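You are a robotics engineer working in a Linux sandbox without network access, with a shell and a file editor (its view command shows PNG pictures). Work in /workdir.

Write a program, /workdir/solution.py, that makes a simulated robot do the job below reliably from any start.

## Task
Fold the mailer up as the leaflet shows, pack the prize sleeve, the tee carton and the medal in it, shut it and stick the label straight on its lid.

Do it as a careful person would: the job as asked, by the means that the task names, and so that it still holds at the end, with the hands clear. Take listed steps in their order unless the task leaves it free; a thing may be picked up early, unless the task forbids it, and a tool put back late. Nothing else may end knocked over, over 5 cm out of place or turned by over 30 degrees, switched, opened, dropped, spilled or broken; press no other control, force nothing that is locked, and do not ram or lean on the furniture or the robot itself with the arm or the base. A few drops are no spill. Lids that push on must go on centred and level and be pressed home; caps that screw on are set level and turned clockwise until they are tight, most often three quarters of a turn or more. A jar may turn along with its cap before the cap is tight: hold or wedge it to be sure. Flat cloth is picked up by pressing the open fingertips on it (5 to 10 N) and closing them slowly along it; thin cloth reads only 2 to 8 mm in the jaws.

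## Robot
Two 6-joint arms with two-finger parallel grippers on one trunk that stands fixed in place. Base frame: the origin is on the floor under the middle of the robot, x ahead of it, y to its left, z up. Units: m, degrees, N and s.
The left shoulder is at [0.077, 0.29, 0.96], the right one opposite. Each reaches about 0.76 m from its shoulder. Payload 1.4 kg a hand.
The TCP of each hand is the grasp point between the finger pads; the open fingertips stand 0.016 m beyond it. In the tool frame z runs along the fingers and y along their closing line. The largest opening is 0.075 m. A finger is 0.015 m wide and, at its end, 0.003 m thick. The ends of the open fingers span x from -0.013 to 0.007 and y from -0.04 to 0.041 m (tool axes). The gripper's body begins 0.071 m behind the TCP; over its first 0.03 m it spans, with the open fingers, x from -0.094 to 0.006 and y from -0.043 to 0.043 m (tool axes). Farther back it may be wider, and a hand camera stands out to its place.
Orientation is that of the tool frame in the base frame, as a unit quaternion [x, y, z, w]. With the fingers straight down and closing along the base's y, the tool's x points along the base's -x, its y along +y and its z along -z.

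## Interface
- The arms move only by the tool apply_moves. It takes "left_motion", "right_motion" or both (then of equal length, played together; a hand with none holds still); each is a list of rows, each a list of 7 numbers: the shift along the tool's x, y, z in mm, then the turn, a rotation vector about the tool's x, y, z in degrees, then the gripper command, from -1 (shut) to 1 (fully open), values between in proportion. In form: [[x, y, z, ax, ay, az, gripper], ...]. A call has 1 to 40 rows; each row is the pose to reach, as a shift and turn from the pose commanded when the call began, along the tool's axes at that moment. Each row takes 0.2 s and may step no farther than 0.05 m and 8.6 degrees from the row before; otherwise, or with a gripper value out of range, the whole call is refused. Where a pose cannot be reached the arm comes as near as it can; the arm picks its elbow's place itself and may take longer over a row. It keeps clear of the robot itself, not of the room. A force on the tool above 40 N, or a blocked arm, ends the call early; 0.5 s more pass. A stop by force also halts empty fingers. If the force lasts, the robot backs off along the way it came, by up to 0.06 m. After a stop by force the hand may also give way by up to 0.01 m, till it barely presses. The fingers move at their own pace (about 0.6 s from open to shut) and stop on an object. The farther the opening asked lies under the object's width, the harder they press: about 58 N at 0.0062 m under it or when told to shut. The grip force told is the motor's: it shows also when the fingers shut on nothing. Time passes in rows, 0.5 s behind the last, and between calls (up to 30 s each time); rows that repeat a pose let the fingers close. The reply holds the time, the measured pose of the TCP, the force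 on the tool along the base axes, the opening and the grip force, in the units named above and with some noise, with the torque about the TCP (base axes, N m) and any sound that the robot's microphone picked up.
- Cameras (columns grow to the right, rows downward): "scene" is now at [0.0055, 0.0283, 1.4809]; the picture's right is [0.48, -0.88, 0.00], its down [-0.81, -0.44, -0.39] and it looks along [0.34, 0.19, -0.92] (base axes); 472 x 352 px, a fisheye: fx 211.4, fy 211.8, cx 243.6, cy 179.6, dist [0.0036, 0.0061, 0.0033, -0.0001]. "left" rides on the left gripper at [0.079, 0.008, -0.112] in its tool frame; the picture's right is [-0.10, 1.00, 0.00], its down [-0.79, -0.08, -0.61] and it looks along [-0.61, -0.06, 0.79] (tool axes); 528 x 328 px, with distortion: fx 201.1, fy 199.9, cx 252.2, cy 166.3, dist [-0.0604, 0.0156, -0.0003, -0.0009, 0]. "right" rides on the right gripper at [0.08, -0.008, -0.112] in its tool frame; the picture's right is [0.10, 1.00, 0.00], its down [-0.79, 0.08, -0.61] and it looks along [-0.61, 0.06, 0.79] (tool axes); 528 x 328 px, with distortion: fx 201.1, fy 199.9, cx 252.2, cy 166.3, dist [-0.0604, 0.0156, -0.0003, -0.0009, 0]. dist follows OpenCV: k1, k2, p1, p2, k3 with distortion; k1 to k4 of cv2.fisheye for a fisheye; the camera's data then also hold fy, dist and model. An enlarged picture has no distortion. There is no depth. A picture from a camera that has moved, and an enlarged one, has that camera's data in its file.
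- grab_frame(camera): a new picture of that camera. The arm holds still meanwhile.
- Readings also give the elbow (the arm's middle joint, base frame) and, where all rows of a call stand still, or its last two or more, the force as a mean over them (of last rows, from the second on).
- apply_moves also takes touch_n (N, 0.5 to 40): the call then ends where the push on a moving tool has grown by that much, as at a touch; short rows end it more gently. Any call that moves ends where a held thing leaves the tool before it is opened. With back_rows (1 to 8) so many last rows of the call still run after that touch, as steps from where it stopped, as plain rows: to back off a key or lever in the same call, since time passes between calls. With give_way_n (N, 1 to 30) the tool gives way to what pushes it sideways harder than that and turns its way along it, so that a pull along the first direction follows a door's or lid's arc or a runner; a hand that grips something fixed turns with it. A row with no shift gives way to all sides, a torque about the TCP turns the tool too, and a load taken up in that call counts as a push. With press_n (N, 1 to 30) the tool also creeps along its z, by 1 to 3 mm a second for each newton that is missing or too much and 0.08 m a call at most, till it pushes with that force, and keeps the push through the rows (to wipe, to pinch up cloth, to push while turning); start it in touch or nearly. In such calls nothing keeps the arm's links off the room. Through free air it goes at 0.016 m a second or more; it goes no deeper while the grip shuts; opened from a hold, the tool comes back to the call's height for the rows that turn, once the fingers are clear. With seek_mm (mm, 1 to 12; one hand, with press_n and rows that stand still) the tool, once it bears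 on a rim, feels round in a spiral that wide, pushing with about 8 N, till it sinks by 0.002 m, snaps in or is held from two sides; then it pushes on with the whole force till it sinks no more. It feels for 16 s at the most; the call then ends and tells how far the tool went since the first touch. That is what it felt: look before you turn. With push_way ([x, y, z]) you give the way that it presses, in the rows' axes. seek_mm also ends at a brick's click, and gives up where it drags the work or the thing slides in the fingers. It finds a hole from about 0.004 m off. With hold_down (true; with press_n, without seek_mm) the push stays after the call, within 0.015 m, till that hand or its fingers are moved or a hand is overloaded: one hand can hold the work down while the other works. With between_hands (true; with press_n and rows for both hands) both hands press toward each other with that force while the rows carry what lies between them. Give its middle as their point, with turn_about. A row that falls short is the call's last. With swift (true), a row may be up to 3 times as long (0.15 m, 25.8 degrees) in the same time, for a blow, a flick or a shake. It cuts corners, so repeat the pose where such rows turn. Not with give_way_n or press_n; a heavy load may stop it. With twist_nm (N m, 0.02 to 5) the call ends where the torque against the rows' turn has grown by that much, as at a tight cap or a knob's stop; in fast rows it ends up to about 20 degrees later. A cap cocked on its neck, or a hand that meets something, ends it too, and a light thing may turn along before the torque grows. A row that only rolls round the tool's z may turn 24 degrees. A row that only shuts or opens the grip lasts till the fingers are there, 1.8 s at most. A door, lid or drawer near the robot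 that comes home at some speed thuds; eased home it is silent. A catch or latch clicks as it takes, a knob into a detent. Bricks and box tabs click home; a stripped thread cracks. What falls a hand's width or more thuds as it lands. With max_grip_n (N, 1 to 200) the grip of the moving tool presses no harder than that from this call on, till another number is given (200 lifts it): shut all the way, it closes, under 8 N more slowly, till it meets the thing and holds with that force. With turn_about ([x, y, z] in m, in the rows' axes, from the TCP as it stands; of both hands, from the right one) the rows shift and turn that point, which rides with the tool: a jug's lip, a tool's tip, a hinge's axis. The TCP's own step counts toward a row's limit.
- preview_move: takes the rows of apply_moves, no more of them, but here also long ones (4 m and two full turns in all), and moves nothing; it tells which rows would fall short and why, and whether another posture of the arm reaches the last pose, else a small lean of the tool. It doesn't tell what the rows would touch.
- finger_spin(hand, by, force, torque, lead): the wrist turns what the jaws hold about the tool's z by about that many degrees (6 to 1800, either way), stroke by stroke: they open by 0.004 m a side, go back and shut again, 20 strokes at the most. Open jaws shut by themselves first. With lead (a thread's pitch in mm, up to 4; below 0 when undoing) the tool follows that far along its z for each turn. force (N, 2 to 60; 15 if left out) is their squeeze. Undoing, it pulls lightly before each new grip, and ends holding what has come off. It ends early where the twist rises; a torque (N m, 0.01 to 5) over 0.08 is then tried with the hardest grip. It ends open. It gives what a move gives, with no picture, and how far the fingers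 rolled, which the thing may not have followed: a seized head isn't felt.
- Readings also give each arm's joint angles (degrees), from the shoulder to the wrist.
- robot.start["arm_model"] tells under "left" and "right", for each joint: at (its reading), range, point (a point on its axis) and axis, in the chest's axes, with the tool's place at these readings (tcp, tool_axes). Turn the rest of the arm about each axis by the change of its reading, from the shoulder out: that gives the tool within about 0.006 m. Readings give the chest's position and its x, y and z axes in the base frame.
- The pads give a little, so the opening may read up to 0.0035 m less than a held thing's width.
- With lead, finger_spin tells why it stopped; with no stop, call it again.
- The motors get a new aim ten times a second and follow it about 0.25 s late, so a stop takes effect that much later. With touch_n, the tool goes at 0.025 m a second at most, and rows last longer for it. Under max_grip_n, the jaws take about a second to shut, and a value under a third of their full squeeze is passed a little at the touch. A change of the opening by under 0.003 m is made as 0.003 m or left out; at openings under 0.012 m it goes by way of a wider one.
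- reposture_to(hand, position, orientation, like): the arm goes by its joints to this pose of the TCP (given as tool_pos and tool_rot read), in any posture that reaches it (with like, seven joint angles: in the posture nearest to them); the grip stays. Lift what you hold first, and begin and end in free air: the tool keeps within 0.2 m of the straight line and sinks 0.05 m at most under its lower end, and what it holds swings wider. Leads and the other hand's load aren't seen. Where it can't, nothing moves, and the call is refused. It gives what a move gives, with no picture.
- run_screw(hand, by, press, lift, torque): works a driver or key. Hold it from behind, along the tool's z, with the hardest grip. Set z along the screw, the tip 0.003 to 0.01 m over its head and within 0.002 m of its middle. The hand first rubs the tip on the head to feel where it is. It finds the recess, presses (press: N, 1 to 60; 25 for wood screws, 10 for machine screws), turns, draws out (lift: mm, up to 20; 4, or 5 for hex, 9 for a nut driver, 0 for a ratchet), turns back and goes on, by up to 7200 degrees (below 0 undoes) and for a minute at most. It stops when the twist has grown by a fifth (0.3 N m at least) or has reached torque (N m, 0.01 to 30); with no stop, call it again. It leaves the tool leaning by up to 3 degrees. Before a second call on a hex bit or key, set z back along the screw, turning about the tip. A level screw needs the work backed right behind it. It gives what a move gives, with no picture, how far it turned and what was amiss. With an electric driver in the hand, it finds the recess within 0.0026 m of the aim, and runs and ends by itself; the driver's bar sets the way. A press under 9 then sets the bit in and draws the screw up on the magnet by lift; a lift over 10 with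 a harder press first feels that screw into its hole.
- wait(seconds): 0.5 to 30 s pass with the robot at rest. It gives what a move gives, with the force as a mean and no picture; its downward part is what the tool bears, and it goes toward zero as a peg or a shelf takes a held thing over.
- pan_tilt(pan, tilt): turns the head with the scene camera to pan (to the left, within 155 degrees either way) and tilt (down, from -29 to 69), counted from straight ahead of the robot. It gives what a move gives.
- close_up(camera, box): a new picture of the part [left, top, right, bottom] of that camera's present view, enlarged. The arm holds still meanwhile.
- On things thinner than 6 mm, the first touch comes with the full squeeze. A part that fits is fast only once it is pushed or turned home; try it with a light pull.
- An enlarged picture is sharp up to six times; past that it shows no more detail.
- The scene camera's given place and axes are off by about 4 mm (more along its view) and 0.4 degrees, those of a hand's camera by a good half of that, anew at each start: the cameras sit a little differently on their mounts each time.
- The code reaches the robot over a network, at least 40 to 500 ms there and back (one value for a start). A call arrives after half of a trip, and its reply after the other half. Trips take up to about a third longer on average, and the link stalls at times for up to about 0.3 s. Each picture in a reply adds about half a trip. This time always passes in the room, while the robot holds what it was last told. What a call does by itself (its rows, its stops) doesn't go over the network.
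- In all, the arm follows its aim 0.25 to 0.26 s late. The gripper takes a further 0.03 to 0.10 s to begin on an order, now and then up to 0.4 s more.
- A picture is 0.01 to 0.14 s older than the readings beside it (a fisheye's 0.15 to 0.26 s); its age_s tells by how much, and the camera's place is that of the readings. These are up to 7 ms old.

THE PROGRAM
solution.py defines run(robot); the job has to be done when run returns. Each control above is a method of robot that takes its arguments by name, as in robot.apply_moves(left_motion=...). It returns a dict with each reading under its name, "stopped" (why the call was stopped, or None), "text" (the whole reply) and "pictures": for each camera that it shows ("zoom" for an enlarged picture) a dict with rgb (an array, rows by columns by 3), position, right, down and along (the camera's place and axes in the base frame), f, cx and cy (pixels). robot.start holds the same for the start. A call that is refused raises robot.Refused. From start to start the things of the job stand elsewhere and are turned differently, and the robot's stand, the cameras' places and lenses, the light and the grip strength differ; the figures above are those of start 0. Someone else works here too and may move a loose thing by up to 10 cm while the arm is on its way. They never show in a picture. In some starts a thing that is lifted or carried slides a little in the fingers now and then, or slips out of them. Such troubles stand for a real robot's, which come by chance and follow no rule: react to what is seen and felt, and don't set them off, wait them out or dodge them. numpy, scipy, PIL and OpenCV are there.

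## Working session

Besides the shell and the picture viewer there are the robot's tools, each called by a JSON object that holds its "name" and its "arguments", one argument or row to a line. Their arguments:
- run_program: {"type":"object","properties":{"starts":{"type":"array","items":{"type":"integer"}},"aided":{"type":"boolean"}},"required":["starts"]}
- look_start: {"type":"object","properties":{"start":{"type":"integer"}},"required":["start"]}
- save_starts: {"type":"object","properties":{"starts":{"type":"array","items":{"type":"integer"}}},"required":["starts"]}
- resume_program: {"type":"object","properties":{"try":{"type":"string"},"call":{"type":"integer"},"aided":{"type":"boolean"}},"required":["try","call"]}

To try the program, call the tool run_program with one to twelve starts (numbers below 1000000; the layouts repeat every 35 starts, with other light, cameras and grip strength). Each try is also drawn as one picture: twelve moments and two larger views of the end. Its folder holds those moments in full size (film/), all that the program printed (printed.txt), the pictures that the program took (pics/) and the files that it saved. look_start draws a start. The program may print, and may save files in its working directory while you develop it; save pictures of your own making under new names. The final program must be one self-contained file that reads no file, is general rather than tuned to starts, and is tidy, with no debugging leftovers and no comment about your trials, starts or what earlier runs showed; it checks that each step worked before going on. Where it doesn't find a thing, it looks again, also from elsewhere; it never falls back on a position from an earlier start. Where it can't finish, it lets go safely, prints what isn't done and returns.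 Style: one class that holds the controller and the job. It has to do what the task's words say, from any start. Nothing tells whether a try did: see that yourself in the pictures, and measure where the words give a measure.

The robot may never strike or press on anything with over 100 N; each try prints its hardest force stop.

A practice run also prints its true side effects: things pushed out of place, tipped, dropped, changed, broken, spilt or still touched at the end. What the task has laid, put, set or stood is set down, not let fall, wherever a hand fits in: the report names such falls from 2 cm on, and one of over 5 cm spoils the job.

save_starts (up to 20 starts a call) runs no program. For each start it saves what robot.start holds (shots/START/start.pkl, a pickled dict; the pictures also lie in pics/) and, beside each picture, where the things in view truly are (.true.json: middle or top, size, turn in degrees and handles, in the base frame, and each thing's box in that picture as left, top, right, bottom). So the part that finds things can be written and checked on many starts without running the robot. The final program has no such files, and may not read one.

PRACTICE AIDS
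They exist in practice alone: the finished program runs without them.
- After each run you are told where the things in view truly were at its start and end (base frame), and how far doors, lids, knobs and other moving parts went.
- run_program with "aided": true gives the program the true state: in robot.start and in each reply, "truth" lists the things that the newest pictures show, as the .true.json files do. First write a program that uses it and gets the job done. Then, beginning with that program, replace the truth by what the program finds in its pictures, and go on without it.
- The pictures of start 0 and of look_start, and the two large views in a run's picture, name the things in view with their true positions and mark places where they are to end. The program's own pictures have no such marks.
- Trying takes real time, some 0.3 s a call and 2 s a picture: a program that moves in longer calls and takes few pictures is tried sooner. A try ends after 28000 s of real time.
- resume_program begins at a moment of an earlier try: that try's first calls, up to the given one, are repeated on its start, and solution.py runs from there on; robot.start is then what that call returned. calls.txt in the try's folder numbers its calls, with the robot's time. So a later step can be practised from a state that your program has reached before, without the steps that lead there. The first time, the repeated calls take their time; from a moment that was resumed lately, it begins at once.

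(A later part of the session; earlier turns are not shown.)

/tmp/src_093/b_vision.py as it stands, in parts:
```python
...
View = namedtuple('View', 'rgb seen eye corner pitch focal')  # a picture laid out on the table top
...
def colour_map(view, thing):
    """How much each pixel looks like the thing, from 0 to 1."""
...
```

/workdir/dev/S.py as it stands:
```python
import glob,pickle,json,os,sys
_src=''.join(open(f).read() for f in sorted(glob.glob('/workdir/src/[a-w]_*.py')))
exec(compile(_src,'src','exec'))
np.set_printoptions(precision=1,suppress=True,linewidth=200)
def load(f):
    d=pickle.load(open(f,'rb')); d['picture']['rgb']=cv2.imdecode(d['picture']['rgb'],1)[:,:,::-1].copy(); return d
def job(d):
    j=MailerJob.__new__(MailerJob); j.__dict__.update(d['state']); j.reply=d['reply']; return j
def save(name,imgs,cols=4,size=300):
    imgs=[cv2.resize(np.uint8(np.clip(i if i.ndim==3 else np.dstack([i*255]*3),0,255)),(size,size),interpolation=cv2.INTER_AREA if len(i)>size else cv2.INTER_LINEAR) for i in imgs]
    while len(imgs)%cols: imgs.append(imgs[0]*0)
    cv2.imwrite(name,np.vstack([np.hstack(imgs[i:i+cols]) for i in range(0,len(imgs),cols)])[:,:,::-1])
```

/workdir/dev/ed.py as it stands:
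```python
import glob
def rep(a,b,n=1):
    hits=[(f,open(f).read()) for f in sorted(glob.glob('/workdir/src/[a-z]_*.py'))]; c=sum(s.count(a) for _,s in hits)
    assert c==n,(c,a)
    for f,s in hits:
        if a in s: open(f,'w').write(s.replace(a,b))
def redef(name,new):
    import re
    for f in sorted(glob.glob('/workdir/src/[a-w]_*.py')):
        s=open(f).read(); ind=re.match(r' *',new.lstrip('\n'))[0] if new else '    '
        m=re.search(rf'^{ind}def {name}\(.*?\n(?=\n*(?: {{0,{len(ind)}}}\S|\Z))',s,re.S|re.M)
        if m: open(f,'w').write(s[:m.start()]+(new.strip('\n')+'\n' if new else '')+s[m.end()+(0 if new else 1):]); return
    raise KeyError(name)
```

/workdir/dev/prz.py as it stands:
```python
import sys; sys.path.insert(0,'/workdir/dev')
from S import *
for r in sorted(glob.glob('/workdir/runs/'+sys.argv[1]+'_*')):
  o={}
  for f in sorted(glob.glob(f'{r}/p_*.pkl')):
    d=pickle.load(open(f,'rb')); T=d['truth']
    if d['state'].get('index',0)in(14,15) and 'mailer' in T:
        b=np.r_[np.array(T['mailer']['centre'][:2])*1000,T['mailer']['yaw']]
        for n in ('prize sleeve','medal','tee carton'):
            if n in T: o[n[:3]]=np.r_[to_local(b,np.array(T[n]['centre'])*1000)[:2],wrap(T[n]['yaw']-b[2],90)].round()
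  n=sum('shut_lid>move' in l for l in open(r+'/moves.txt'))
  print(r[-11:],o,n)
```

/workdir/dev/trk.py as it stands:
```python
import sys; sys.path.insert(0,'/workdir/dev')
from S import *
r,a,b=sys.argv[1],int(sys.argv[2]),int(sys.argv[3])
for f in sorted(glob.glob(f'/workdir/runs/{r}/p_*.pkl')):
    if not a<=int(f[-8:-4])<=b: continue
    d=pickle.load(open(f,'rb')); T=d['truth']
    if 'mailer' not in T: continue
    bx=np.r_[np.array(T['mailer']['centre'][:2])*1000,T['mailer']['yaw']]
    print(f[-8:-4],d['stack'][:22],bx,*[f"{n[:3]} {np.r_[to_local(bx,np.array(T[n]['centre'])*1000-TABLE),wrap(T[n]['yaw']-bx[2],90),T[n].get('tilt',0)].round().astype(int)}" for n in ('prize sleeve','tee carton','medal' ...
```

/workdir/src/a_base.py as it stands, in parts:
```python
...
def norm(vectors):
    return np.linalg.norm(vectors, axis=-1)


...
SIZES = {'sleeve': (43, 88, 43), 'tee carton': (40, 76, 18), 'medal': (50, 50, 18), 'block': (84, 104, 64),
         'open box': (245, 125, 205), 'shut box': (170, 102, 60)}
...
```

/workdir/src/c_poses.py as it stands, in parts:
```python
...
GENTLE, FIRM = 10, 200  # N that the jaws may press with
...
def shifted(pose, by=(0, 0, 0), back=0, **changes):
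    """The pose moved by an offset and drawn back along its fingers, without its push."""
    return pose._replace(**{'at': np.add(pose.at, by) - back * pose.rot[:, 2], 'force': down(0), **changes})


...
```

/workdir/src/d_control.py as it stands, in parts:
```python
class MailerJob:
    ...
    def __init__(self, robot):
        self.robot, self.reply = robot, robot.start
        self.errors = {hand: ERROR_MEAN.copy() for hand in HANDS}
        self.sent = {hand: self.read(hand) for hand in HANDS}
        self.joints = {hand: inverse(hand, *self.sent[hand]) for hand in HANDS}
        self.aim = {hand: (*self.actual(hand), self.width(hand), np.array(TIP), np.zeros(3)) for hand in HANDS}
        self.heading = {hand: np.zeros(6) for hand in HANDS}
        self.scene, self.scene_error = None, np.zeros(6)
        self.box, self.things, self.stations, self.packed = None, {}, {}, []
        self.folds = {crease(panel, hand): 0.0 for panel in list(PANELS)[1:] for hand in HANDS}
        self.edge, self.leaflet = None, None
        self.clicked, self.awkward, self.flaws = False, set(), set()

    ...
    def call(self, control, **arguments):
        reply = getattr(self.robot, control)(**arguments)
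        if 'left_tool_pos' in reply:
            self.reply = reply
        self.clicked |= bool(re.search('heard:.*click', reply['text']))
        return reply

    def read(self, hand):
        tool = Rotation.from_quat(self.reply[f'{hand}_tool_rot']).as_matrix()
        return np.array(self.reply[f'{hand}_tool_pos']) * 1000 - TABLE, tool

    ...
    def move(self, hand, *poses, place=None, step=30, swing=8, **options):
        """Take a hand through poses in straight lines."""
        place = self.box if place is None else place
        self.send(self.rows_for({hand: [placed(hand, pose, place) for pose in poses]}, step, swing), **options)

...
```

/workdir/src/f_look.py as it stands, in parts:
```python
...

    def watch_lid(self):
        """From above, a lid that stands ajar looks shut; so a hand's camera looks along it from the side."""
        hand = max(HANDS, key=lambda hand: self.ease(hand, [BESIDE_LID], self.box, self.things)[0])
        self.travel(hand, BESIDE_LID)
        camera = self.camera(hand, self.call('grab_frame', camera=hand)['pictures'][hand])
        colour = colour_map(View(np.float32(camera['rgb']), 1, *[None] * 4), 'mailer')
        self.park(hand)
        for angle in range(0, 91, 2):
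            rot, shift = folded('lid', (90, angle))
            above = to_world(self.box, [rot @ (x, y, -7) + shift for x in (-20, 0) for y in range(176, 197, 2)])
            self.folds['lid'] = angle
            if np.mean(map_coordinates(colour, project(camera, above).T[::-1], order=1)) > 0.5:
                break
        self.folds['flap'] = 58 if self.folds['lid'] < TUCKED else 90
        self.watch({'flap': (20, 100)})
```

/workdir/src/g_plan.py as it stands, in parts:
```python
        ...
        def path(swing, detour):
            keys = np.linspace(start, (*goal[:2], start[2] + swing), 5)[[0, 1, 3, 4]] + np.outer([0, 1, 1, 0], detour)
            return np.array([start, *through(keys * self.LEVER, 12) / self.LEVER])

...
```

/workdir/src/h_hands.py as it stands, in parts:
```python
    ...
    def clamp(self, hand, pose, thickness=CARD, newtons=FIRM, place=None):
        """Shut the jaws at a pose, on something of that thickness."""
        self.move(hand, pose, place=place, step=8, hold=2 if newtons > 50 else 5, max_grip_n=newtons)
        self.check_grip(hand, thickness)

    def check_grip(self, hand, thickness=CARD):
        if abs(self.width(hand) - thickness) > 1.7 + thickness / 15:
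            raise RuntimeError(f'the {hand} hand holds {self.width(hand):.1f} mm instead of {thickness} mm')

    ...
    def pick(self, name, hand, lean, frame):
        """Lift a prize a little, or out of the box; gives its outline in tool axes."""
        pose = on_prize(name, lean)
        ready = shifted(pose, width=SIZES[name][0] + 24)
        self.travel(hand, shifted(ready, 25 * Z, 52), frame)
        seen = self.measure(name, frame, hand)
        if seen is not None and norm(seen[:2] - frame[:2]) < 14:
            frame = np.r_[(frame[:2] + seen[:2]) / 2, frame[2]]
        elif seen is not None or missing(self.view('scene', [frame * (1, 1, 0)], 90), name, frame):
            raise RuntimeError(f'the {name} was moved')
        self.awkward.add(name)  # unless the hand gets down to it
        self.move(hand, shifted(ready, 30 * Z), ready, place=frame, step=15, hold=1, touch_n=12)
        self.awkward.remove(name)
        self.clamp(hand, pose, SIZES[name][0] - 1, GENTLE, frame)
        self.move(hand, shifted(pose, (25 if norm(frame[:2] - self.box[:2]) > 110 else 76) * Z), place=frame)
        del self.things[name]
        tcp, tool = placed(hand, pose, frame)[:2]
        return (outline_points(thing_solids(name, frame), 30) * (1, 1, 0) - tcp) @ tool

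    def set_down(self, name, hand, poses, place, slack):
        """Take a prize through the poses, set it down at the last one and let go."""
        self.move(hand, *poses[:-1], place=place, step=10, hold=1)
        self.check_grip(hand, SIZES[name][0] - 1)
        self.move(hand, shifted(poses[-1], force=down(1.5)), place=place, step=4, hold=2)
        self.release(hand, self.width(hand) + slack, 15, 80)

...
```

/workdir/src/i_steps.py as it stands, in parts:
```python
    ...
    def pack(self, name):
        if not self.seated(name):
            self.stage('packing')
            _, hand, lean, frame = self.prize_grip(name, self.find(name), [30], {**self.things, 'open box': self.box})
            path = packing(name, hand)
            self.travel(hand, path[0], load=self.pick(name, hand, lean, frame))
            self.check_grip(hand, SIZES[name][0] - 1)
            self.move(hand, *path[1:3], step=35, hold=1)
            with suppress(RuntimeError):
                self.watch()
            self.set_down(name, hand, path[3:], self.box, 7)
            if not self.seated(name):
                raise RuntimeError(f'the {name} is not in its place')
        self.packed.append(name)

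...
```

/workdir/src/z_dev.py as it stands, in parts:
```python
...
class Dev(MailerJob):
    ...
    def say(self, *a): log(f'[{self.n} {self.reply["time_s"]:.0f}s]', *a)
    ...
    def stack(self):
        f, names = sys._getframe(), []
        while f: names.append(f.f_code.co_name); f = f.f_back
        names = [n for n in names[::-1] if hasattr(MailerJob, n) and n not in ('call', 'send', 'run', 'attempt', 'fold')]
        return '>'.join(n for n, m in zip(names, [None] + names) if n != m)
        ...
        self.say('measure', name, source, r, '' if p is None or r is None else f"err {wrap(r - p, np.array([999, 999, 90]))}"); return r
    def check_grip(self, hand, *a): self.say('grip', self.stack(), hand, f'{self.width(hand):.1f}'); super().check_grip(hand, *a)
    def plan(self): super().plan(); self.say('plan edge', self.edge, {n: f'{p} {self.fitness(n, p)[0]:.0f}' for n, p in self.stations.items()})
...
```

{"name": "run_program", "arguments": {
  "starts": [147,148,149,150,151,152,153,154],
  "aided": true
}}

```text
start 147: the program ran to its end; ended at 1232 s after 540 calls; force stops 0; side effects: none; picture: runs/107_start147/film.png
truly, at the start (base frame, m): mailer middle [0.384, -0.1, 0.741], turned -99.0 degrees; prize sleeve middle [0.421, 0.264, 0.761], turned 2.0 degrees; mailer inside top [0.388, -0.101, 0.743], turned -99.0 degrees; tee carton middle [0.637, 0.115, 0.749], turned -128.0 degrees; medal middle [0.36, -0.384, 0.749], turned -53.0 degrees; label middle [0.59, -0.313, 0.804], turned -78.0 degrees; mailer left front ear middle [0.325, 0.012, 0.741], turned to -0.0 degrees (shut 90.0, open 0.0); mailer left outer wall middle [0.401, 0.011, 0.741], turned to -0.0 degrees (shut 90.0, open 0.0); mailer front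 wall middle [0.308, -0.088, 0.741], turned to 0.0 degrees (shut 90.0, open 0.0); mailer left wall top middle [0.406, 0.042, 0.741], turned to -0.0 degrees (shut 90.0, open 0.0); mailer left inner wall middle [0.411, 0.073, 0.741], turned to -0.0 degrees (shut 90.0, open 0.0); mailer right wall top middle [0.362, -0.242, 0.741], turned to -0.0 degrees (shut 90.0, open 0.0); mailer right front ear middle [0.294, -0.188, 0.741], turned to -0.0 degrees (shut 90.0, open 0.0); mailer right outer wall middle [0.367, -0.211, 0.741], turned to -0.0 degrees (shut 90.0, open 0.0); mailer right inner wall middle [0.357, -0.273, 0.741], turned to -0.0 degrees (shut 90.0, open 0.0); mailer right back ear middle [0.444, -0.212, 0.741], turned to 0.0 degrees (shut 90.0, open 0.0)
truly, at the end (base frame, m): mailer middle [0.409, -0.002, 0.741], turned -94.0 degrees; label middle [0.415, -0.021, 0.798], turned -94.0 degrees; mailer right wall top middle [0.403, -0.082, 0.798], turned to 94.7 degrees (shut 90.0, open 0.0); mailer right front ear middle [0.375, -0.08, 0.769], turned to 89.4 degrees (shut 90.0, open 0.0); mailer left wall top middle [0.415, 0.078, 0.798], turned to 94.7 degrees (shut 90.0, open 0.0)
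truly, parts that move: mailer left front ear turns from 90 (shut) to 0 (open) degrees: -0 at the start, -25.7 to 144.7 on the way, 89.4 at the end; mailer left outer wall turns from 90 (shut) to 0 (open) degrees: -0 at the start, -2.9 to 90.4 on the way, 89.5 at the end; mailer front wall turns from 90 (shut) to 0 (open) degrees: 0 at the start, 0 to 147.3 on the way, 89.1 at the end; mailer left wall top turns from 90 (shut) to 0 (open) degrees: -0 at the start, -0.4 to 98.6 on the way, 94.7 at the end; mailer left inner wall turns from 90 (shut) to 0 (open) degrees: -0 at the start, -0 to 108.6 on the way, 84.5 at the end; mailer right wall top turns from 90 (shut) to 0 (open) degrees: -0 at the start, -0.2 to 100.6 on the way, 94.7 at the end; mailer right front ear turns from 90 (shut) to 0 (open) degrees: -0 at the start, -25.7 to 144.1 on the way, 89.4 at the end; mailer right outer wall turns from 90 (shut) to 0 (open) degrees: -0 at the start, -2.9 to 90.4 on the way, 89.5 at the end
retry 80 folding the front wall : the left hand holds 0.0 mm instead of 42 mm
The mailer is folded, packed, shut and labelled.

start 148: the program ran to its end; ended at 1409 s after 546 calls; force stops 0; side effects: none; picture: runs/107_start148/film.png
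truly, at the start (base frame, m): mailer middle [0.374, 0.0, 0.741], turned -124.0 degrees; prize sleeve middle [0.415, 0.291, 0.761], turned -46.0 degrees; mailer inside top [0.377, -0.002, 0.743], turned -124.0 degrees; tee carton middle [0.313, 0.265, 0.749], turned 76.0 degrees; medal middle [0.357, -0.258, 0.749], turned 25.0 degrees; label middle [0.538, -0.246, 0.804], turned -61.0 degrees; mailer left front ear middle [0.367, 0.126, 0.741], turned to -0.0 degrees (shut 90.0, open 0.0); mailer front wall middle [0.31, 0.043, 0.741], turned to 0.0 degrees (shut 90.0, open 0.0); mailer right wall top middle [0.294, -0.12, 0.741], turned to -0.0 degrees (shut 90.0, open 0.0); mailer right inner wall middle [0.277, -0.145, 0.741], turned to -0.0 degrees (shut 90.0, open 0.0); mailer right outer wall middle [0.312, -0.093, 0.741], turned to -0.0 degrees (shut 90.0, open 0.0); mailer right front ear middle [0.255, -0.042, 0.741], turned to -0.0 degrees (shut 90.0, open 0.0); mailer left outer wall middle [0.437, 0.093, 0.741], turned to -0.0 degrees (shut 90.0, open 0.0); mailer left wall top middle [0.454, 0.119, 0.741], turned to -0.0 degrees (shut 90.0, open 0.0); mailer right back ear middle [0.381, -0.127, 0.741], turned to 0.0 degrees (shut 90.0, open 0.0); mailer left inner wall middle [0.472, 0.145, 0.741], turned to -0.0 degrees (shut 90.0, open 0.0)
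truly, at the end (base frame, m): mailer middle [0.423, 0.012, 0.741], turned -86.0 degrees; label middle [0.431, -0.01, 0.798], turned -86.0 degrees; mailer left wall top middle [0.417, 0.092, 0.798], turned to 94.4 degrees (shut 90.0, open 0.0); mailer left front ear middle [0.389, 0.089, 0.769], turned to 89.4 degrees (shut 90.0, open 0.0); mailer left outer wall middle [0.417, 0.095, 0.77], turned to 89.5 degrees (shut 90.0, open 0.0); mailer left inner wall middle [0.417, 0.088, 0.77], turned to 84.9 degrees (shut 90.0, open 0.0); mailer left lid wing middle [0.419, 0.084, 0.776], turned to 88.9 degrees (shut 90.0, open 0.0); label block middle [0.563, -0.233, 0.772], turned -61.0 degrees
truly, parts that move: mailer left front ear turns from 90 (shut) to 0 (open) degrees: -0 at the start, -25 to 144.4 on the way, 89.4 at the end; mailer front wall turns from 90 (shut) to 0 (open) degrees: 0 at the start, 0 to 147.1 on the way, 89.2 at the end; mailer right wall top turns from 90 (shut) to 0 (open) degrees: -0 at the start, -0.2 to 99.5 on the way, 94.7 at the end; mailer right inner wall turns from 90 (shut) to 0 (open) degrees: -0 at the start, -0.1 to 110 on the way, 84.5 at the end; mailer right outer wall turns from 90 (shut) to 0 (open) degrees: -0 at the start, -0.9 to 90.4 on the way, 89.5 at the end; mailer right front ear turns from 90 (shut) to 0 (open) degrees: -0 at the start, -25 to 145.8 on the way, 89.4 at the end; mailer left outer wall turns from 90 (shut) to 0 (open) degrees: -0 at the start, -4.5 to 90.4 on the way, 89.5 at the end; mailer left wall top turns from 90 (shut) to 0 (open) degrees: -0 at the start, -0 to 97.9 on the way, 94.4 at the end
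retry 388 packing the sleeve : the left hand holds 0.0 mm instead of 42 mm
The mailer is folded, packed, shut and labelled.

start 149: the program ran to its end; ended at 1247 s after 489 calls; force stops 0; side effects: none; picture: runs/107_start149/film.png
truly, at the start (base frame, m): mailer middle [0.399, 0.164, 0.741], turned -106.0 degrees; prize sleeve middle [0.569, 0.391, 0.761], turned 134.0 degrees; mailer inside top [0.403, 0.163, 0.743], turned -106.0 degrees; tee carton middle [0.405, 0.443, 0.749], turned -138.0 degrees; medal middle [0.482, -0.194, 0.749], turned -67.0 degrees; label middle [0.582, -0.175, 0.804], turned -71.0 degrees; mailer left front ear middle [0.354, 0.282, 0.741], turned to -0.0 degrees (shut 90.0, open 0.0); mailer front wall middle [0.325, 0.185, 0.741], turned to 0.0 degrees (shut 90.0, open 0.0); mailer left outer wall middle [0.43, 0.272, 0.741], turned to -0.0 degrees (shut 90.0, open 0.0); mailer left wall top middle [0.438, 0.303, 0.741], turned to -0.0 degrees (shut 90.0, open 0.0); mailer left inner wall middle [0.447, 0.332, 0.741], turned to -0.0 degrees (shut 90.0, open 0.0); mailer left back ear middle [0.5, 0.241, 0.741], turned to 0.0 degrees (shut 90.0, open 0.0); mailer right front ear middle [0.298, 0.088, 0.741], turned to -0.0 degrees (shut 90.0, open 0.0); mailer back wall middle [0.474, 0.143, 0.741], turned to -0.0 degrees (shut 90.0, open 0.0); mailer right outer wall middle [0.368, 0.057, 0.741], turned to -0.0 degrees (shut 90.0, open 0.0); mailer right wall top middle [0.36, 0.026, 0.741], turned to -0.0 degrees (shut 90.0, open 0.0)
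truly, at the end (base frame, m): mailer middle [0.396, 0.018, 0.741], turned -86.0 degrees; label middle [0.401, 0.0, 0.798], turned -85.0 degrees; mailer left wall top middle [0.39, 0.098, 0.798], turned to 94.7 degrees (shut 90.0, open 0.0); mailer left front ear middle [0.362, 0.095, 0.769], turned to 89.4 degrees (shut 90.0, open 0.0); mailer left outer wall middle [0.39, 0.101, 0.77], turned to 89.5 degrees (shut 90.0, open 0.0); mailer left inner wall middle [0.391, 0.094, 0.77], turned to 84.5 degrees (shut 90.0, open 0.0); mailer left lid wing middle [0.392, 0.09, 0.776], turned to 88.9 degrees (shut 90.0, open 0.0)
truly, parts that move: mailer left front ear turns from 90 (shut) to 0 (open) degrees: -0 at the start, -25.6 to 144.3 on the way, 89.4 at the end; mailer front wall turns from 90 (shut) to 0 (open) degrees: 0 at the start, 0 to 147.3 on the way, 89.1 at the end; mailer left outer wall turns from 90 (shut) to 0 (open) degrees: -0 at the start, -0.7 to 90.4 on the way, 89.5 at the end; mailer left wall top turns from 90 (shut) to 0 (open) degrees: -0 at the start, -0.1 to 98.8 on the way, 94.7 at the end; mailer left inner wall turns from 90 (shut) to 0 (open) degrees: -0 at the start, -0.1 to 109.1 on the way, 84.5 at the end; mailer left back ear turns from 90 (shut) to 0 (open) degrees: 0 at the start, -1.4 to 137.8 on the way, 89.4 at the end; mailer right front ear turns from 90 (shut) to 0 (open) degrees: -0 at the start, -25.6 to 144.5 on the way, 89.4 at the end; mailer back wall turns from 90 (shut) to 0 (open) degrees: -0 at the start, -0 to 137.2 on the way, 91.3 at the end
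retry 351 packing the sleeve : the sleeve is not in its place
The mailer is folded, packed, shut and labelled.

start 150: the program ran to its end; ended at 1320 s after 573 calls; force stops 0; side effects: none; picture: runs/107_start150/film.png
truly, at the start (base frame, m): mailer middle [0.491, 0.071, 0.741], turned 135.0 degrees; prize sleeve middle [0.613, 0.367, 0.761], turned -116.0 degrees; mailer inside top [0.488, 0.068, 0.743], turned 135.0 degrees; tee carton middle [0.44, 0.299, 0.749], turned -179.0 degrees; medal middle [0.506, -0.362, 0.749], turned -42.0 degrees; label middle [0.61, -0.3, 0.804], turned -64.0 degrees; mailer tuck flap middle [0.332, -0.089, 0.741], turned to -0.0 degrees (shut 90.0, open 0.0); mailer left lid wing middle [0.448, -0.103, 0.741], turned to 0.0 degrees (shut 90.0, open 0.0); mailer right back ear middle [0.365, 0.088, 0.741], turned to 0.0 degrees (shut 90.0, open 0.0); mailer lid middle [0.383, -0.038, 0.741], turned to -0.0 degrees (shut 90.0, open 0.0); mailer right inner wall middle [0.367, 0.194, 0.741], turned to -0.0 degrees (shut 90.0, open 0.0); mailer right wall top middle [0.389, 0.173, 0.741], turned to -0.0 degrees (shut 90.0, open 0.0); mailer right lid wing middle [0.317, 0.027, 0.741], turned to 0.0 degrees (shut 90.0, open 0.0); mailer right outer wall middle [0.411, 0.15, 0.741], turned to -0.0 degrees (shut 90.0, open 0.0); mailer left back ear middle [0.509, -0.054, 0.741], turned to 0.0 degrees (shut 90.0, open 0.0); mailer back wall middle [0.436, 0.016, 0.741], turned to -0.0 degrees (shut 90.0, open 0.0)
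truly, at the end (base frame, m): mailer middle [0.431, 0.0, 0.741], turned -87.0 degrees; label middle [0.434, -0.019, 0.798], turned -87.0 degrees
truly, parts that move: mailer tuck flap turns from 90 (shut) to 0 (open) degrees: -0 at the start, -11.3 to 144 on the way, 88.1 at the end; mailer left lid wing turns from 90 (shut) to 0 (open) degrees: 0 at the start, -15.3 to 144.8 on the way, 88.9 at the end; mailer right back ear turns from 90 (shut) to 0 (open) degrees: 0 at the start, -1.4 to 137 on the way, 89.4 at the end; mailer lid turns from 90 (shut) to 0 (open) degrees: -0 at the start, -3.2 to 91.5 on the way, 91.5 at the end; mailer right inner wall turns from 90 (shut) to 0 (open) degrees: -0 at the start, -0 to 110.2 on the way, 85.2 at the end; mailer right wall top turns from 90 (shut) to 0 (open) degrees: -0 at the start, -0.2 to 98.2 on the way, 94.1 at the end; mailer right lid wing turns from 90 (shut) to 0 (open) degrees: 0 at the start, -1.1 to 145 on the way, 88.9 at the end; mailer right outer wall turns from 90 (shut) to 0 (open) degrees: -0 at the start, -1.2 to 90.4 on the way, 89.5 at the end
retry 411 packing the sleeve : the left hand holds 0.8 mm instead of 42 mm
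The mailer is folded, packed, shut and labelled.

start 151: the program ran to its end; ended at 1143 s after 429 calls; force stops 0; side effects: none; picture: runs/107_start151/film.png
truly, at the start (base frame, m): mailer middle [0.439, -0.027, 0.741], turned 75.0 degrees; prize sleeve middle [0.528, 0.302, 0.761], turned -23.0 degrees; mailer inside top [0.435, -0.026, 0.743], turned 75.0 degrees; tee carton middle [0.381, 0.377, 0.749], turned -15.0 degrees; medal middle [0.488, -0.34, 0.749], turned 23.0 degrees; label middle [0.503, -0.225, 0.804], turned -88.0 degrees; mailer right lid wing middle [0.315, 0.102, 0.741], turned to 0.0 degrees (shut 90.0, open 0.0); mailer right back ear middle [0.392, 0.09, 0.741], turned to 0.0 degrees (shut 90.0, open 0.0); mailer right inner wall middle [0.484, 0.142, 0.741], turned to -0.0 degrees (shut 90.0, open 0.0); mailer right wall top middle [0.476, 0.112, 0.741], turned to -0.0 degrees (shut 90.0, open 0.0); mailer right outer wall middle [0.468, 0.081, 0.741], turned to -0.0 degrees (shut 90.0, open 0.0); mailer lid middle [0.29, 0.013, 0.741], turned to -0.0 degrees (shut 90.0, open 0.0); mailer back wall middle [0.364, -0.007, 0.741], turned to -0.0 degrees (shut 90.0, open 0.0); mailer tuck flap middle [0.221, 0.032, 0.741], turned to -0.0 degrees (shut 90.0, open 0.0); mailer right front ear middle [0.538, 0.051, 0.741], turned to -0.0 degrees (shut 90.0, open 0.0); mailer left lid wing middle [0.266, -0.076, 0.741], turned to 0.0 degrees (shut 90.0, open 0.0)
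truly, at the end (base frame, m): mailer middle [0.42, -0.162, 0.741], turned -96.0 degrees; prize sleeve middle [0.424, -0.055, 0.761], turned -6.0 degrees; mailer inside top [0.424, -0.163, 0.743], turned -96.0 degrees; tee carton middle [0.439, 0.457, 0.749], turned 0.0 degrees; medal middle [0.488, -0.34, 0.749], turned 23.0 degrees; label middle [0.503, -0.225, 0.804], turned -88.0 degrees; mailer right lid wing middle [0.457, -0.26, 0.846], turned to 0.2 degrees (shut 90.0, open 0.0); mailer right wall top middle [0.411, -0.242, 0.799], turned to 84.3 degrees (shut 90.0, open 0.0); mailer right outer wall middle [0.41, -0.245, 0.77], turned to 89.5 degrees (shut 90.0, open 0.0); mailer right inner wall middle [0.411, -0.238, 0.771], turned to 94.9 degrees (shut 90.0, open 0.0); mailer tuck flap middle [0.468, -0.168, 0.918], turned to -0.0 degrees (shut 90.0, open 0.0); mailer front wall middle [0.371, -0.157, 0.77], turned to 89.5 degrees (shut 90.0, open 0.0); mailer lid middle [0.468, -0.168, 0.846], turned to -0.2 degrees (shut 90.0, open 0.0); mailer back wall middle [0.468, -0.168, 0.77], turned to 90.3 degrees (shut 90.0, open 0.0); label block middle [0.531, -0.224, 0.772], turned -88.0 degrees
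truly, parts that move: mailer right lid wing turns from 90 (shut) to 0 (open) degrees: 0 at the start, 0 to 0.2 on the way, 0.2 at the end; mailer right back ear turns from 90 (shut) to 0 (open) degrees: 0 at the start, -1.3 to 138.1 on the way, 89.4 at the end; mailer right inner wall turns from 90 (shut) to 0 (open) degrees: -0 at the start, -0 to 109.5 on the way, 94.9 at the end; mailer right wall top turns from 90 (shut) to 0 (open) degrees: -0 at the start, -0.2 to 98.5 on the way, 84.3 at the end; mailer right outer wall turns from 90 (shut) to 0 (open) degrees: -0 at the start, -1 to 90.4 on the way, 89.5 at the end; mailer lid turns from 90 (shut) to 0 (open) degrees: -0 at the start, -10.8 to 0.1 on the way, -0.2 at the end; mailer back wall turns from 90 (shut) to 0 (open) degrees: -0 at the start, -0 to 137.3 on the way, 90.3 at the end; mailer tuck flap turns from 90 (shut) to 0 (open) degrees: -0 at the start, -0 to -0 on the way, -0 at the end
retry 382 packing the sleeve : the left hand holds 10.5 mm instead of 42 mm
retry 394 packing the sleeve : a move was cut short (stopped in row 6 (right hand): the force on the tool chang
retry 405 packing the sleeve : the right hand holds 53.1 mm instead of 42 mm
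retry 416 packing the sleeve : the right hand holds 51.9 mm instead of 42 mm
retry 427 packing the sleeve : the right hand holds 51.9 mm instead of 42 mm
Gave up packing the sleeve: the right hand holds 51.9 mm instead of 42 mm. Not done: packing the sleeve, packing the tee carton, packing the medal, folding the left wing, folding the right wing, folding the flap, shutting the lid, laying the label on, pressing the label down.

start 152: the program ran to its end; ended at 1308 s after 533 calls; force stops 0; side effects: none; picture: runs/107_start152/film.png
truly, at the start (base frame, m): mailer middle [0.384, 0.056, 0.741], turned -91.0 degrees; prize sleeve middle [0.609, 0.286, 0.761], turned -170.0 degrees; mailer inside top [0.388, 0.056, 0.743], turned -91.0 degrees; tee carton middle [0.455, 0.383, 0.749], turned 111.0 degrees; medal middle [0.355, -0.209, 0.749], turned -172.0 degrees; label middle [0.602, -0.17, 0.804], turned -97.0 degrees; mailer left wall top middle [0.386, 0.2, 0.741], turned to -0.0 degrees (shut 90.0, open 0.0); mailer left inner wall middle [0.386, 0.231, 0.741], turned to -0.0 degrees (shut 90.0, open 0.0); mailer left outer wall middle [0.385, 0.168, 0.741], turned to -0.0 degrees (shut 90.0, open 0.0); mailer left front ear middle [0.309, 0.158, 0.741], turned to -0.0 degrees (shut 90.0, open 0.0); mailer left back ear middle [0.461, 0.156, 0.741], turned to 0.0 degrees (shut 90.0, open 0.0); mailer right front ear middle [0.307, -0.044, 0.741], turned to -0.0 degrees (shut 90.0, open 0.0); mailer front wall middle [0.307, 0.057, 0.741], turned to 0.0 degrees (shut 90.0, open 0.0); mailer back wall middle [0.462, 0.055, 0.741], turned to -0.0 degrees (shut 90.0, open 0.0); mailer right wall top middle [0.383, -0.088, 0.741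], turned to -0.0 degrees (shut 90.0, open 0.0); mailer left lid wing middle [0.538, 0.147, 0.741], turned to 0.0 degrees (shut 90.0, open 0.0)
truly, at the end (base frame, m): mailer middle [0.419, 0.016, 0.741], turned -87.0 degrees; label middle [0.427, 0.002, 0.798], turned -86.0 degrees; mailer left wall top middle [0.415, 0.096, 0.798], turned to 94.7 degrees (shut 90.0, open 0.0); mailer left front ear middle [0.387, 0.094, 0.769], turned to 89.4 degrees (shut 90.0, open 0.0); mailer left outer wall middle [0.415, 0.099, 0.77], turned to 89.5 degrees (shut 90.0, open 0.0)
truly, parts that move: mailer left wall top turns from 90 (shut) to 0 (open) degrees: -0 at the start, -0 to 98.2 on the way, 94.7 at the end; mailer left inner wall turns from 90 (shut) to 0 (open) degrees: -0 at the start, -0 to 109.1 on the way, 84.6 at the end; mailer left outer wall turns from 90 (shut) to 0 (open) degrees: -0 at the start, -3.1 to 90.4 on the way, 89.5 at the end; mailer left front ear turns from 90 (shut) to 0 (open) degrees: -0 at the start, -22 to 144.2 on the way, 89.4 at the end; mailer left back ear turns from 90 (shut) to 0 (open) degrees: 0 at the start, -1.3 to 138.3 on the way, 89.4 at the end; mailer right front ear turns from 90 (shut) to 0 (open) degrees: -0 at the start, -22 to 145.4 on the way, 89.4 at the end; mailer front wall turns from 90 (shut) to 0 (open) degrees: 0 at the start, 0 to 146 on the way, 89.1 at the end; mailer back wall turns from 90 (shut) to 0 (open) degrees: -0 at the start, -0.1 to 137.1 on the way, 91.3 at the end
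retry 71 folding the front wall : the right hand holds 0.0 mm instead of 49 mm
retry 394 packing the sleeve : the sleeve is not in its place
The mailer is folded, packed, shut and labelled.

start 153: the program ran to its end; ended at 1249 s after 531 calls; force stops 0; side effects: none; picture: runs/107_start153/film.png
truly, at the start (base frame, m): mailer middle [0.343, -0.015, 0.741], turned -122.0 degrees; prize sleeve middle [0.474, 0.206, 0.761], turned 9.0 degrees; mailer inside top [0.347, -0.017, 0.743], turned -122.0 degrees; tee carton middle [0.458, 0.299, 0.749], turned -25.0 degrees; medal middle [0.347, -0.386, 0.749], turned 73.0 degrees; label middle [0.566, -0.269, 0.804], turned -65.0 degrees; mailer right wall top middle [0.266, -0.136, 0.741], turned to -0.0 degrees (shut 90.0, open 0.0); mailer right outer wall middle [0.283, -0.11, 0.741], turned to -0.0 degrees (shut 90.0, open 0.0); mailer right back ear middle [0.353, -0.141, 0.741], turned to 0.0 degrees (shut 90.0, open 0.0); mailer right inner wall middle [0.25, -0.163, 0.741], turned to -0.0 degrees (shut 90.0, open 0.0); mailer right front ear middle [0.225, -0.06, 0.741], turned to -0.0 degrees (shut 90.0, open 0.0); mailer right lid wing middle [0.423, -0.175, 0.741], turned to 0.0 degrees (shut 90.0, open 0.0); mailer back wall middle [0.409, -0.057, 0.741], turned to -0.0 degrees (shut 90.0, open 0.0); mailer front wall middle [0.278, 0.026, 0.741], turned to 0.0 degrees (shut 90.0, open 0.0); mailer lid middle [0.473, -0.097, 0.741], turned to -0.0 degrees (shut 90.0, open 0.0); mailer tuck flap middle [0.534, -0.136, 0.741], turned to -0.0 degrees (shut 90.0, open 0.0)
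truly, at the end (base frame, m): mailer middle [0.414, 0.052, 0.741], turned -77.0 degrees; label middle [0.426, 0.034, 0.798], turned -77.0 degrees; mailer left wall top middle [0.396, 0.13, 0.798], turned to 94.7 degrees (shut 90.0, open 0.0); mailer left front ear middle [0.369, 0.124, 0.769], turned to 89.4 degrees (shut 90.0, open 0.0); mailer left outer wall middle [0.396, 0.134, 0.77], turned to 89.5 degrees (shut 90.0, open 0.0); mailer left inner wall middle [0.397, 0.127, 0.77], turned to 84.5 degrees (shut 90.0, open 0.0); mailer left lid wing middle [0.399, 0.123, 0.776], turned to 88.9 degrees (shut 90.0, open 0.0)
truly, parts that move: mailer right wall top turns from 90 (shut) to 0 (open) degrees: -0 at the start, -0.2 to 98.6 on the way, 94.7 at the end; mailer right outer wall turns from 90 (shut) to 0 (open) degrees: -0 at the start, -0.9 to 90.4 on the way, 89.5 at the end; mailer right back ear turns from 90 (shut) to 0 (open) degrees: 0 at the start, -1.3 to 137.4 on the way, 89.4 at the end; mailer right inner wall turns from 90 (shut) to 0 (open) degrees: -0 at the start, -0.1 to 109.8 on the way, 84.5 at the end; mailer right front ear turns from 90 (shut) to 0 (open) degrees: -0 at the start, -19.5 to 144.9 on the way, 89.4 at the end; mailer right lid wing turns from 90 (shut) to 0 (open) degrees: 0 at the start, -1.3 to 144.5 on the way, 88.9 at the end; mailer back wall turns from 90 (shut) to 0 (open) degrees: -0 at the start, -0.1 to 137 on the way, 91.3 at the end; mailer front wall turns from 90 (shut) to 0 (open) degrees: 0 at the start, 0 to 145 on the way, 89.2 at the end
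retry 67 folding the front wall : the left hand holds 0.0 mm instead of 39 mm
retry 415 packing the medal : the right hand holds 9.9 mm instead of 49 mm
The mailer is folded, packed, shut and labelled.

start 154: the program ran to its end; ended at 1241 s after 549 calls; force stops 0; side effects: none; picture: runs/107_start154/film.png
truly, at the start (base frame, m): mailer middle [0.388, -0.002, 0.741], turned -107.0 degrees; prize sleeve middle [0.557, 0.274, 0.761], turned -150.0 degrees; mailer inside top [0.392, -0.003, 0.743], turned -107.0 degrees; tee carton middle [0.427, 0.38, 0.749], turned -124.0 degrees; medal middle [0.475, -0.376, 0.749], turned 171.0 degrees; label middle [0.57, -0.22, 0.804], turned -88.0 degrees; mailer right inner wall middle [0.337, -0.17, 0.741], turned to -0.0 degrees (shut 90.0, open 0.0); mailer right wall top middle [0.346, -0.14, 0.741], turned to -0.0 degrees (shut 90.0, open 0.0); mailer left front ear middle [0.344, 0.117, 0.741], turned to -0.0 degrees (shut 90.0, open 0.0); mailer right outer wall middle [0.355, -0.109, 0.741], turned to -0.0 degrees (shut 90.0, open 0.0); mailer front wall middle [0.314, 0.02, 0.741], turned to 0.0 degrees (shut 90.0, open 0.0); mailer right back ear middle [0.431, -0.121, 0.741], turned to 0.0 degrees (shut 90.0, open 0.0); mailer left outer wall middle [0.42, 0.105, 0.741], turned to -0.0 degrees (shut 90.0, open 0.0); mailer right front ear middle [0.286, -0.077, 0.741], turned to -0.0 degrees (shut 90.0, open 0.0); mailer left wall top middle [0.429, 0.135, 0.741], turned to -0.0 degrees (shut 90.0, open 0.0); mailer left inner wall middle [0.438, 0.165, 0.741], turned to -0.0 degrees (shut 90.0, open 0.0)
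truly, at the end (base frame, m): mailer middle [0.405, -0.005, 0.741], turned -95.0 degrees; label middle [0.41, -0.023, 0.798], turned -94.0 degrees; mailer right wall top middle [0.399, -0.085, 0.798], turned to 94.7 degrees (shut 90.0, open 0.0)
truly, parts that move: mailer right inner wall turns from 90 (shut) to 0 (open) degrees: -0 at the start, -0 to 110.6 on the way, 84.5 at the end; mailer right wall top turns from 90 (shut) to 0 (open) degrees: -0 at the start, -1.4 to 98.3 on the way, 94.7 at the end; mailer left front ear turns from 90 (shut) to 0 (open) degrees: -0 at the start, -22.9 to 143.2 on the way, 89.4 at the end; mailer right outer wall turns from 90 (shut) to 0 (open) degrees: -0 at the start, -2.7 to 90.4 on the way, 89.5 at the end; mailer front wall turns from 90 (shut) to 0 (open) degrees: 0 at the start, 0 to 146.4 on the way, 89.1 at the end; mailer right back ear turns from 90 (shut) to 0 (open) degrees: 0 at the start, -1.3 to 136.9 on the way, 89.4 at the end; mailer left outer wall turns from 90 (shut) to 0 (open) degrees: -0 at the start, -0.9 to 90.4 on the way, 89.5 at the end; mailer right front ear turns from 90 (shut) to 0 (open) degrees: -0 at the start, -22.9 to 145 on the way, 89.4 at the end
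The mailer is folded, packed, shut and labelled.
```

```bash
cd /workdir && python3 dev/prz.py 107 | sed 's/array//g'; for x in 147:80 148:388 150:411 151:382 152:71 153:67 153:415; do s=${x%:*}; c=${x#*:}; echo "== $x"; awk -v c=$c '$1>=c-2 && $1<=c' runs/107_start$s/moves.txt | sed 's/.*>\(pick\|shift\|pack\)>/\1>/' | cut -c1-100; python3 dev/trk.py 107_start$s $((c-7)) $((c+5)) | cut -d' ' -f3- | uniq | cut -c1-130; done
```

```text
07_start147 {'pri': ([-34.,   3.,  -1.]), 'med': ([26.,  3.,  0.]), 'tee': ([23.,  5., -1.])} 3
07_start148 {'pri': ([-35.,   3.,   0.]), 'med': ([24.,  1.,  0.]), 'tee': ([27.,  2.,  0.])} 3
07_start149 {'pri': ([-35.,   3.,   0.]), 'med': ([21., -3.,  0.]), 'tee': ([25.,  1.,  0.])} 3
07_start150 {'pri': ([-34.,   2.,   0.]), 'med': ([26.,  6.,  1.]), 'tee': ([25.,  5., -1.])} 3
07_start151 {} 0
07_start152 {'pri': ([-36.,   2.,  -2.]), 'med': ([23.,  2.,  0.]), 'tee': ([24.,  0., -1.])} 3
07_start153 {'pri': ([-34.,   4.,  -1.]), 'med': ([24.,  5.,  1.]), 'tee': ([26., -2., -1.])} 3
07_start154 {'pri': ([-36.,   3.,  -1.]), 'med': ([26.,  0., -1.]), 'tee': ([23.,  9., -1.])} 3
== 147:80
78 let_go>release>draw_off l tip [361.2 -39.  103.1] lag [-1.  -0.1  0.2] w 20.1 F [-0.  0. -1.]
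79 let_go>release>park>travel l tip [ 522.9 -234.8  220.8] lag [2.  1.7 0.8] w 74.7 F [ 1.  0. -1.]
[ 384. -100.  -99.] pri [-404  -60   21   10    0] tee [-252  216    9  -29    0] med [340  27   9 -21   0]
[ 384. -100.  -99.] pri [-404  -61   21   10    0] tee [-252  216    9  -29    0] med [340  27   9 -21   0]
[ 384. -100.  -99.] pri [-418  -73   21   10    0] tee [-252  216    9  -29    0] med [340  27   9 -21   0]
== 148:388
pick>move l tip [393.7  77.6  51.1] lag [-3.7 -4.1 -0.8] w 42.3 F [-3. -1. -2.]
387 pack>travel l tip [218.1 -22.   64.9] lag [3.  3.3 2.9] w 23.0 F [ 2.  0. -0.]
388 pack>travel l tip [215.6 -25.   62.2] lag [-0.   0.7  0.2] w 0.0 F [-2.  0.  1.] r tip [ 469.2 -
[409.  12. -89.] pri [-400   84   21  -30    0] tee [-399  -57    9   29    0] med [401 -71   9 -30   0]
[409.  12. -89.] pri [-363   69   21  -26    0] tee [-399  -57    9   29    0] med [401 -71   9 -30   0]
== 150:411
pick>move l tip [446.2 185.4  41.7] lag [ -4.6  -1.4 -10.1] w 42.4 F [-1. -1. -2.]
410 pack>travel l tip [252.6  53.3  72.9] lag [77.1 38.5 10.7] w 30.2 F [ 2. -0. -0.]
411 pack>travel l tip [215.7 -23.1  61.5] lag [ 1.9  0.6 -0.5] w 0.8 F [-2.  0. -0.] r tip [ 471.3 -
[413.  27. -88.] pri [-446  194   21   28    0] tee [-411   47    9   -2    0] med [392  79   9 -44   0]
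[413.  27. -88.] pri [-325  132   21   15    0] tee [-411   47    9   -2    0] med [392  79   9 -44   0]
== 151:382
381 pack>set_down>move l tip [15.9 20.5 47.2] lag [  6.7 -14.9   7.2] w 31.2 F [-0.  0.  0.]
382 pack>set_down>move l tip [21.8 18.5 47. ] lag [ 5.  -8.8  7.1] w 10.5 F [-0.  1.  1.] r tip [ 38
[396. -64. -91.] pri [-106  -25   78    0    2] tee [-522   34    9    1    0] med [274  97   9  24   0]
[ 412. -181.  -90.] pri [-113   10   21   -3    0] tee [-638   27    9    0    0] med [159  76   9  23   0]
== 152:71
69 let_go>release>draw_off r tip [405.4  -6.1  90.1] lag [-0.6 -0.3 -0.5] w 20.0 F [-0.  1. -2.]
70 let_go>release>park>travel r tip [ 508.6 -143.1  219.7] lag [ 0.8 -0.4 -0.3] w 74.7 F [-0.  2. -1
[384.  56. -91.] pri [-234  221   21   11    0] tee [-328   65    9   22    0] med [265 -25   9   8   0]
== 153:67
65 let_go>release>draw_off l tip [320.3 -88.6  81.9] lag [-0.8  0.7 -0.5] w 19.8 F [ 0. -1. -1.]
66 let_go>release>park>travel l tip [ 333.1 -351.   220. ] lag [-1.   0.9  0. ] w 74.9 F [ 2. -0.  0
[ 343.  -15. -122.] pri [-257   -6   21   41    0] tee [-327  -69    9    7    0] med [313 200   9  15   0]
[ 343.  -15. -122.] pri [-257   -6   21   41    0] tee [-401   -7    9    9    0] med [313 200   9  15   0]
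== 153:415
pick>move r tip [ 439.5 -121.9   29.1] lag [ 0.7  1.3 -0.9] w 49.6 F [ 1. -2. -1.]
414 pack>travel r tip [283.7 -29.4  39.7] lag [  5.3 -69.    0.6] w 33.9 F [ 1.  0. -0.]
415 pack>travel l tip [ 404.  -150.2  220. ] lag [ 2.  1. -0.] w 74.9 F [-1. -1.  0.] r tip [216.4 -
[422.  69. -84.] pri [-34   3  24  -1   0] tee [26 -3 12 -1  0] med [ 445 -122    9  -23    0]
[422.  69. -84.] pri [-34   3  24  -1   0] tee [26 -3 12 -1  0] med [364 -67   9  19   0]
```

```bash
cd /workdir && grep -n "^def colour_map" -A22 src/b_vision.py; cat > /tmp/e.py <<'E'
exec(open('/workdir/dev/ed.py').read())
rep('''    def watch_lid(self):''', '''    def glance(self, hand, name):
        """A hand's camera, and the map of a thing's colour in its picture."""
        camera = self.camera(hand, self.call('grab_frame', camera=hand)['pictures'][hand])
        return camera, colour_map(View(np.float32(camera['rgb']), 1, *[None] * 4), name)

    def sight_in_jaws(self, hand, name):
        """The middle of a held prize in the hand's picture."""
        return np.array(center_of_mass(cv2.erode(self.glance(hand, name)[1][60:270, 160:345], np.ones((5, 5))) + 1e-6))

    def watch_lid(self):''')
rep("""        camera = self.camera(hand, self.call('grab_frame', camera=hand)['pictures'][hand])
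        colour = colour_map(View(np.float32(camera['rgb']), 1, *[None] * 4), 'mailer')
""", """        camera, colour = self.glance(hand, 'mailer')
""")
rep("""        self.clamp(hand, pose, SIZES[name][0] - 1, GENTLE, frame)
""", """        self.clamp(hand, pose, SIZES[name][0] - 1, GENTLE, frame)
        self.sighted = self.sight_in_jaws(hand, name)
""")
rep("""            self.move(hand, *path[1:3], step=35, hold=1)
""", """            if norm(self.sight_in_jaws(hand, name) - self.sighted) > 8:
                self.set_down(name, hand, [shifted(path[0], -low * Z) for low in (20, 33)], self.box, 20)
                raise RuntimeError(f'the {name} slid in the jaws')
            self.move(hand, *path[1:3], step=35, hold=1)
""")
rep("self.edge, self.leaflet = None, None", "self.edge, self.leaflet, self.sighted = None, None, None")
rep("    def check_grip(self, hand, *a): self.say", "    def sight_in_jaws(self, hand, name): r = super().sight_in_jaws(hand, name); self.say('sight', name, r, r - self.sighted if 'pick' not in self.stack() else ''); return r\n    def check_grip(self, hand, *a): self.say")
E
python3 /tmp/e.py; sed -n 1,30p src/a_base.py
```

```text
52:def colour_map(view, thing):
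53-    """How much each pixel looks like the thing, from 0 to 1."""
54-    red, green, blue = np.moveaxis(cv2.GaussianBlur(view.rgb, (0, 0), 0.6), -1, 0) + 4
55-
56-    def above(a, b, ratio, softness):
57-        return np.clip(np.log(a / b / ratio) / softness + 0.5, 0, 1)
58-
59-    brown = (view.seen > 0) & (red > 1.15 * green) & (green > blue)
60-    table = [np.median(channel[brown]) if brown.any() else 100 for channel in (red, green, blue)]
61-    red, green, blue = red / table[0], green / table[1], blue / table[2]
62-    if thing == 'mailer':
63-        return above(green, red, 1.38, 0.45) * above(green, blue, 0.7, 0.1)
64-    if thing == 'table':
65-        return above(red, blue, 0.8, 0.1) * above(blue, red, 0.7, 0.1) * above(green, blue, 0.8, 0.1)
66-    if thing == 'sleeve':
67-        colour = above(blue, green, 1.6, 0.4) * above(red, green, 0.85, 0.1)
68-    elif thing == 'tee carton':
69-        colour = above(red, green, 1.3, 0.25) * above(red, blue, 1.3, 0.2)
70-    elif thing == 'medal':
71-        gold = above(green, blue, 1.45, 0.3) * above(green, red, 0.8, 0.1) * above(red, green, 0.85, 0.1)
72-        case = above(blue, red, 1.5, 0.3) * above(blue, green, 1.18, 0.1) * above(green, red, 1.08, 0.1)
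73-        colour = np.maximum(gold, case * cv2.dilate(gold, disc(view, 25)))
74-    else:
"""Fold up the mailer, pack the three prizes, shut the lid and stick the label on it.

Lengths are in mm and angles in degrees; world axes are the base's, with z counted from the table top.
A place is (x, y, yaw) on the table. Hand poses are given in the frame of a place as the right hand needs
them, and are mirrored in x for the left hand.
"""
import re
from collections import namedtuple
from contextlib import suppress
from functools import partial
from itertools import product

import cv2
import numpy as np
from scipy.ndimage import binary_fill_holes, distance_transform_edt, map_coordinates
from scipy.optimize import lsq_linear
from scipy.spatial import cKDTree
from scipy.spatial.transform import Rotation

HANDS = ('left', 'right')
SIDE = {'left': -1, 'right': 1}
OTHER = {'left': 'right', 'right': 'left'}
X, Y, Z = np.eye(3)
TABLE = 740 * Z
MIDDLE = 480 * X  # of the arms' working range


# ---------------------------------------------------------------- geometry

def sin(angle):
```

```bash
cd /workdir && grep -n "^View" src/*.py && cat > /tmp/e.py <<'E'
exec(open('/workdir/dev/ed.py').read())
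rep("import binary_fill_holes, distance", "import binary_fill_holes, center_of_mass, distance")
rep("View(np.float32(camera['rgb']), 1, *[None] * 4)", "View(np.float32(camera['rgb']), *[1] * 5)")
E
python3 /tmp/e.py; cat > /tmp/b4.py <<'E'
import sys; sys.path.insert(0,'/workdir/dev')
from S import *
ims=[]
for f in sorted(glob.glob('/workdir/runs/107_start15[34]/p_*.pkl')):
    d=pickle.load(open(f,'rb'))
    if d['stack'].startswith('pack>pick>measure'):
        d=load(f); j=job(d); j.call=lambda *a,**k:{'pictures':{d['source']:d['picture']}}
        n=j.asked[0]; print(n,j.sight_in_jaws(d['source'],n)); ims+=[d['picture']['rgb'][60:270,160:345],j.glance(d['source'],n)[1][60:270,160:345]]
save('/tmp/a.png',ims[:12],6,150)
E
python3 /tmp/b4.py && dev/mk tries=8
```

```text
src/b_vision.py:3:View = namedtuple('View', 'rgb seen eye corner pitch focal')  # a picture laid out on the table top
sleeve [33.6 97.8]
tee carton [30.8 92.2]
medal [38.4 92. ]
medal [36.  98.1]
sleeve [32.3 96.4]
tee carton [34.2 98.3]
medal [31.6 90.2]
```

View /tmp/a.png

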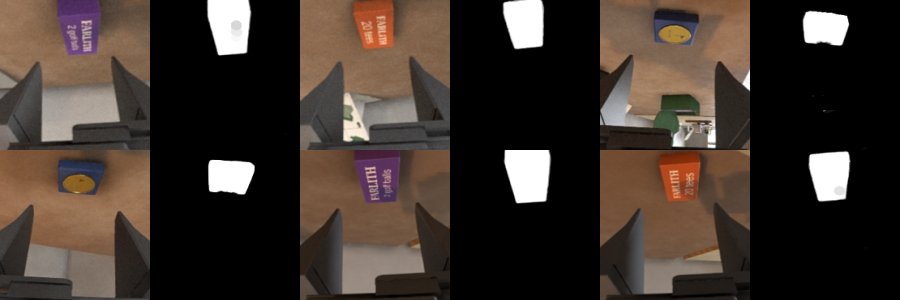

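```bash
cd /workdir && sed -i 's/\[60:270, 160:345\]/[:220, 150:355]/' src/f_look.py && dev/mk tries=8
```

```text
(no output)
```

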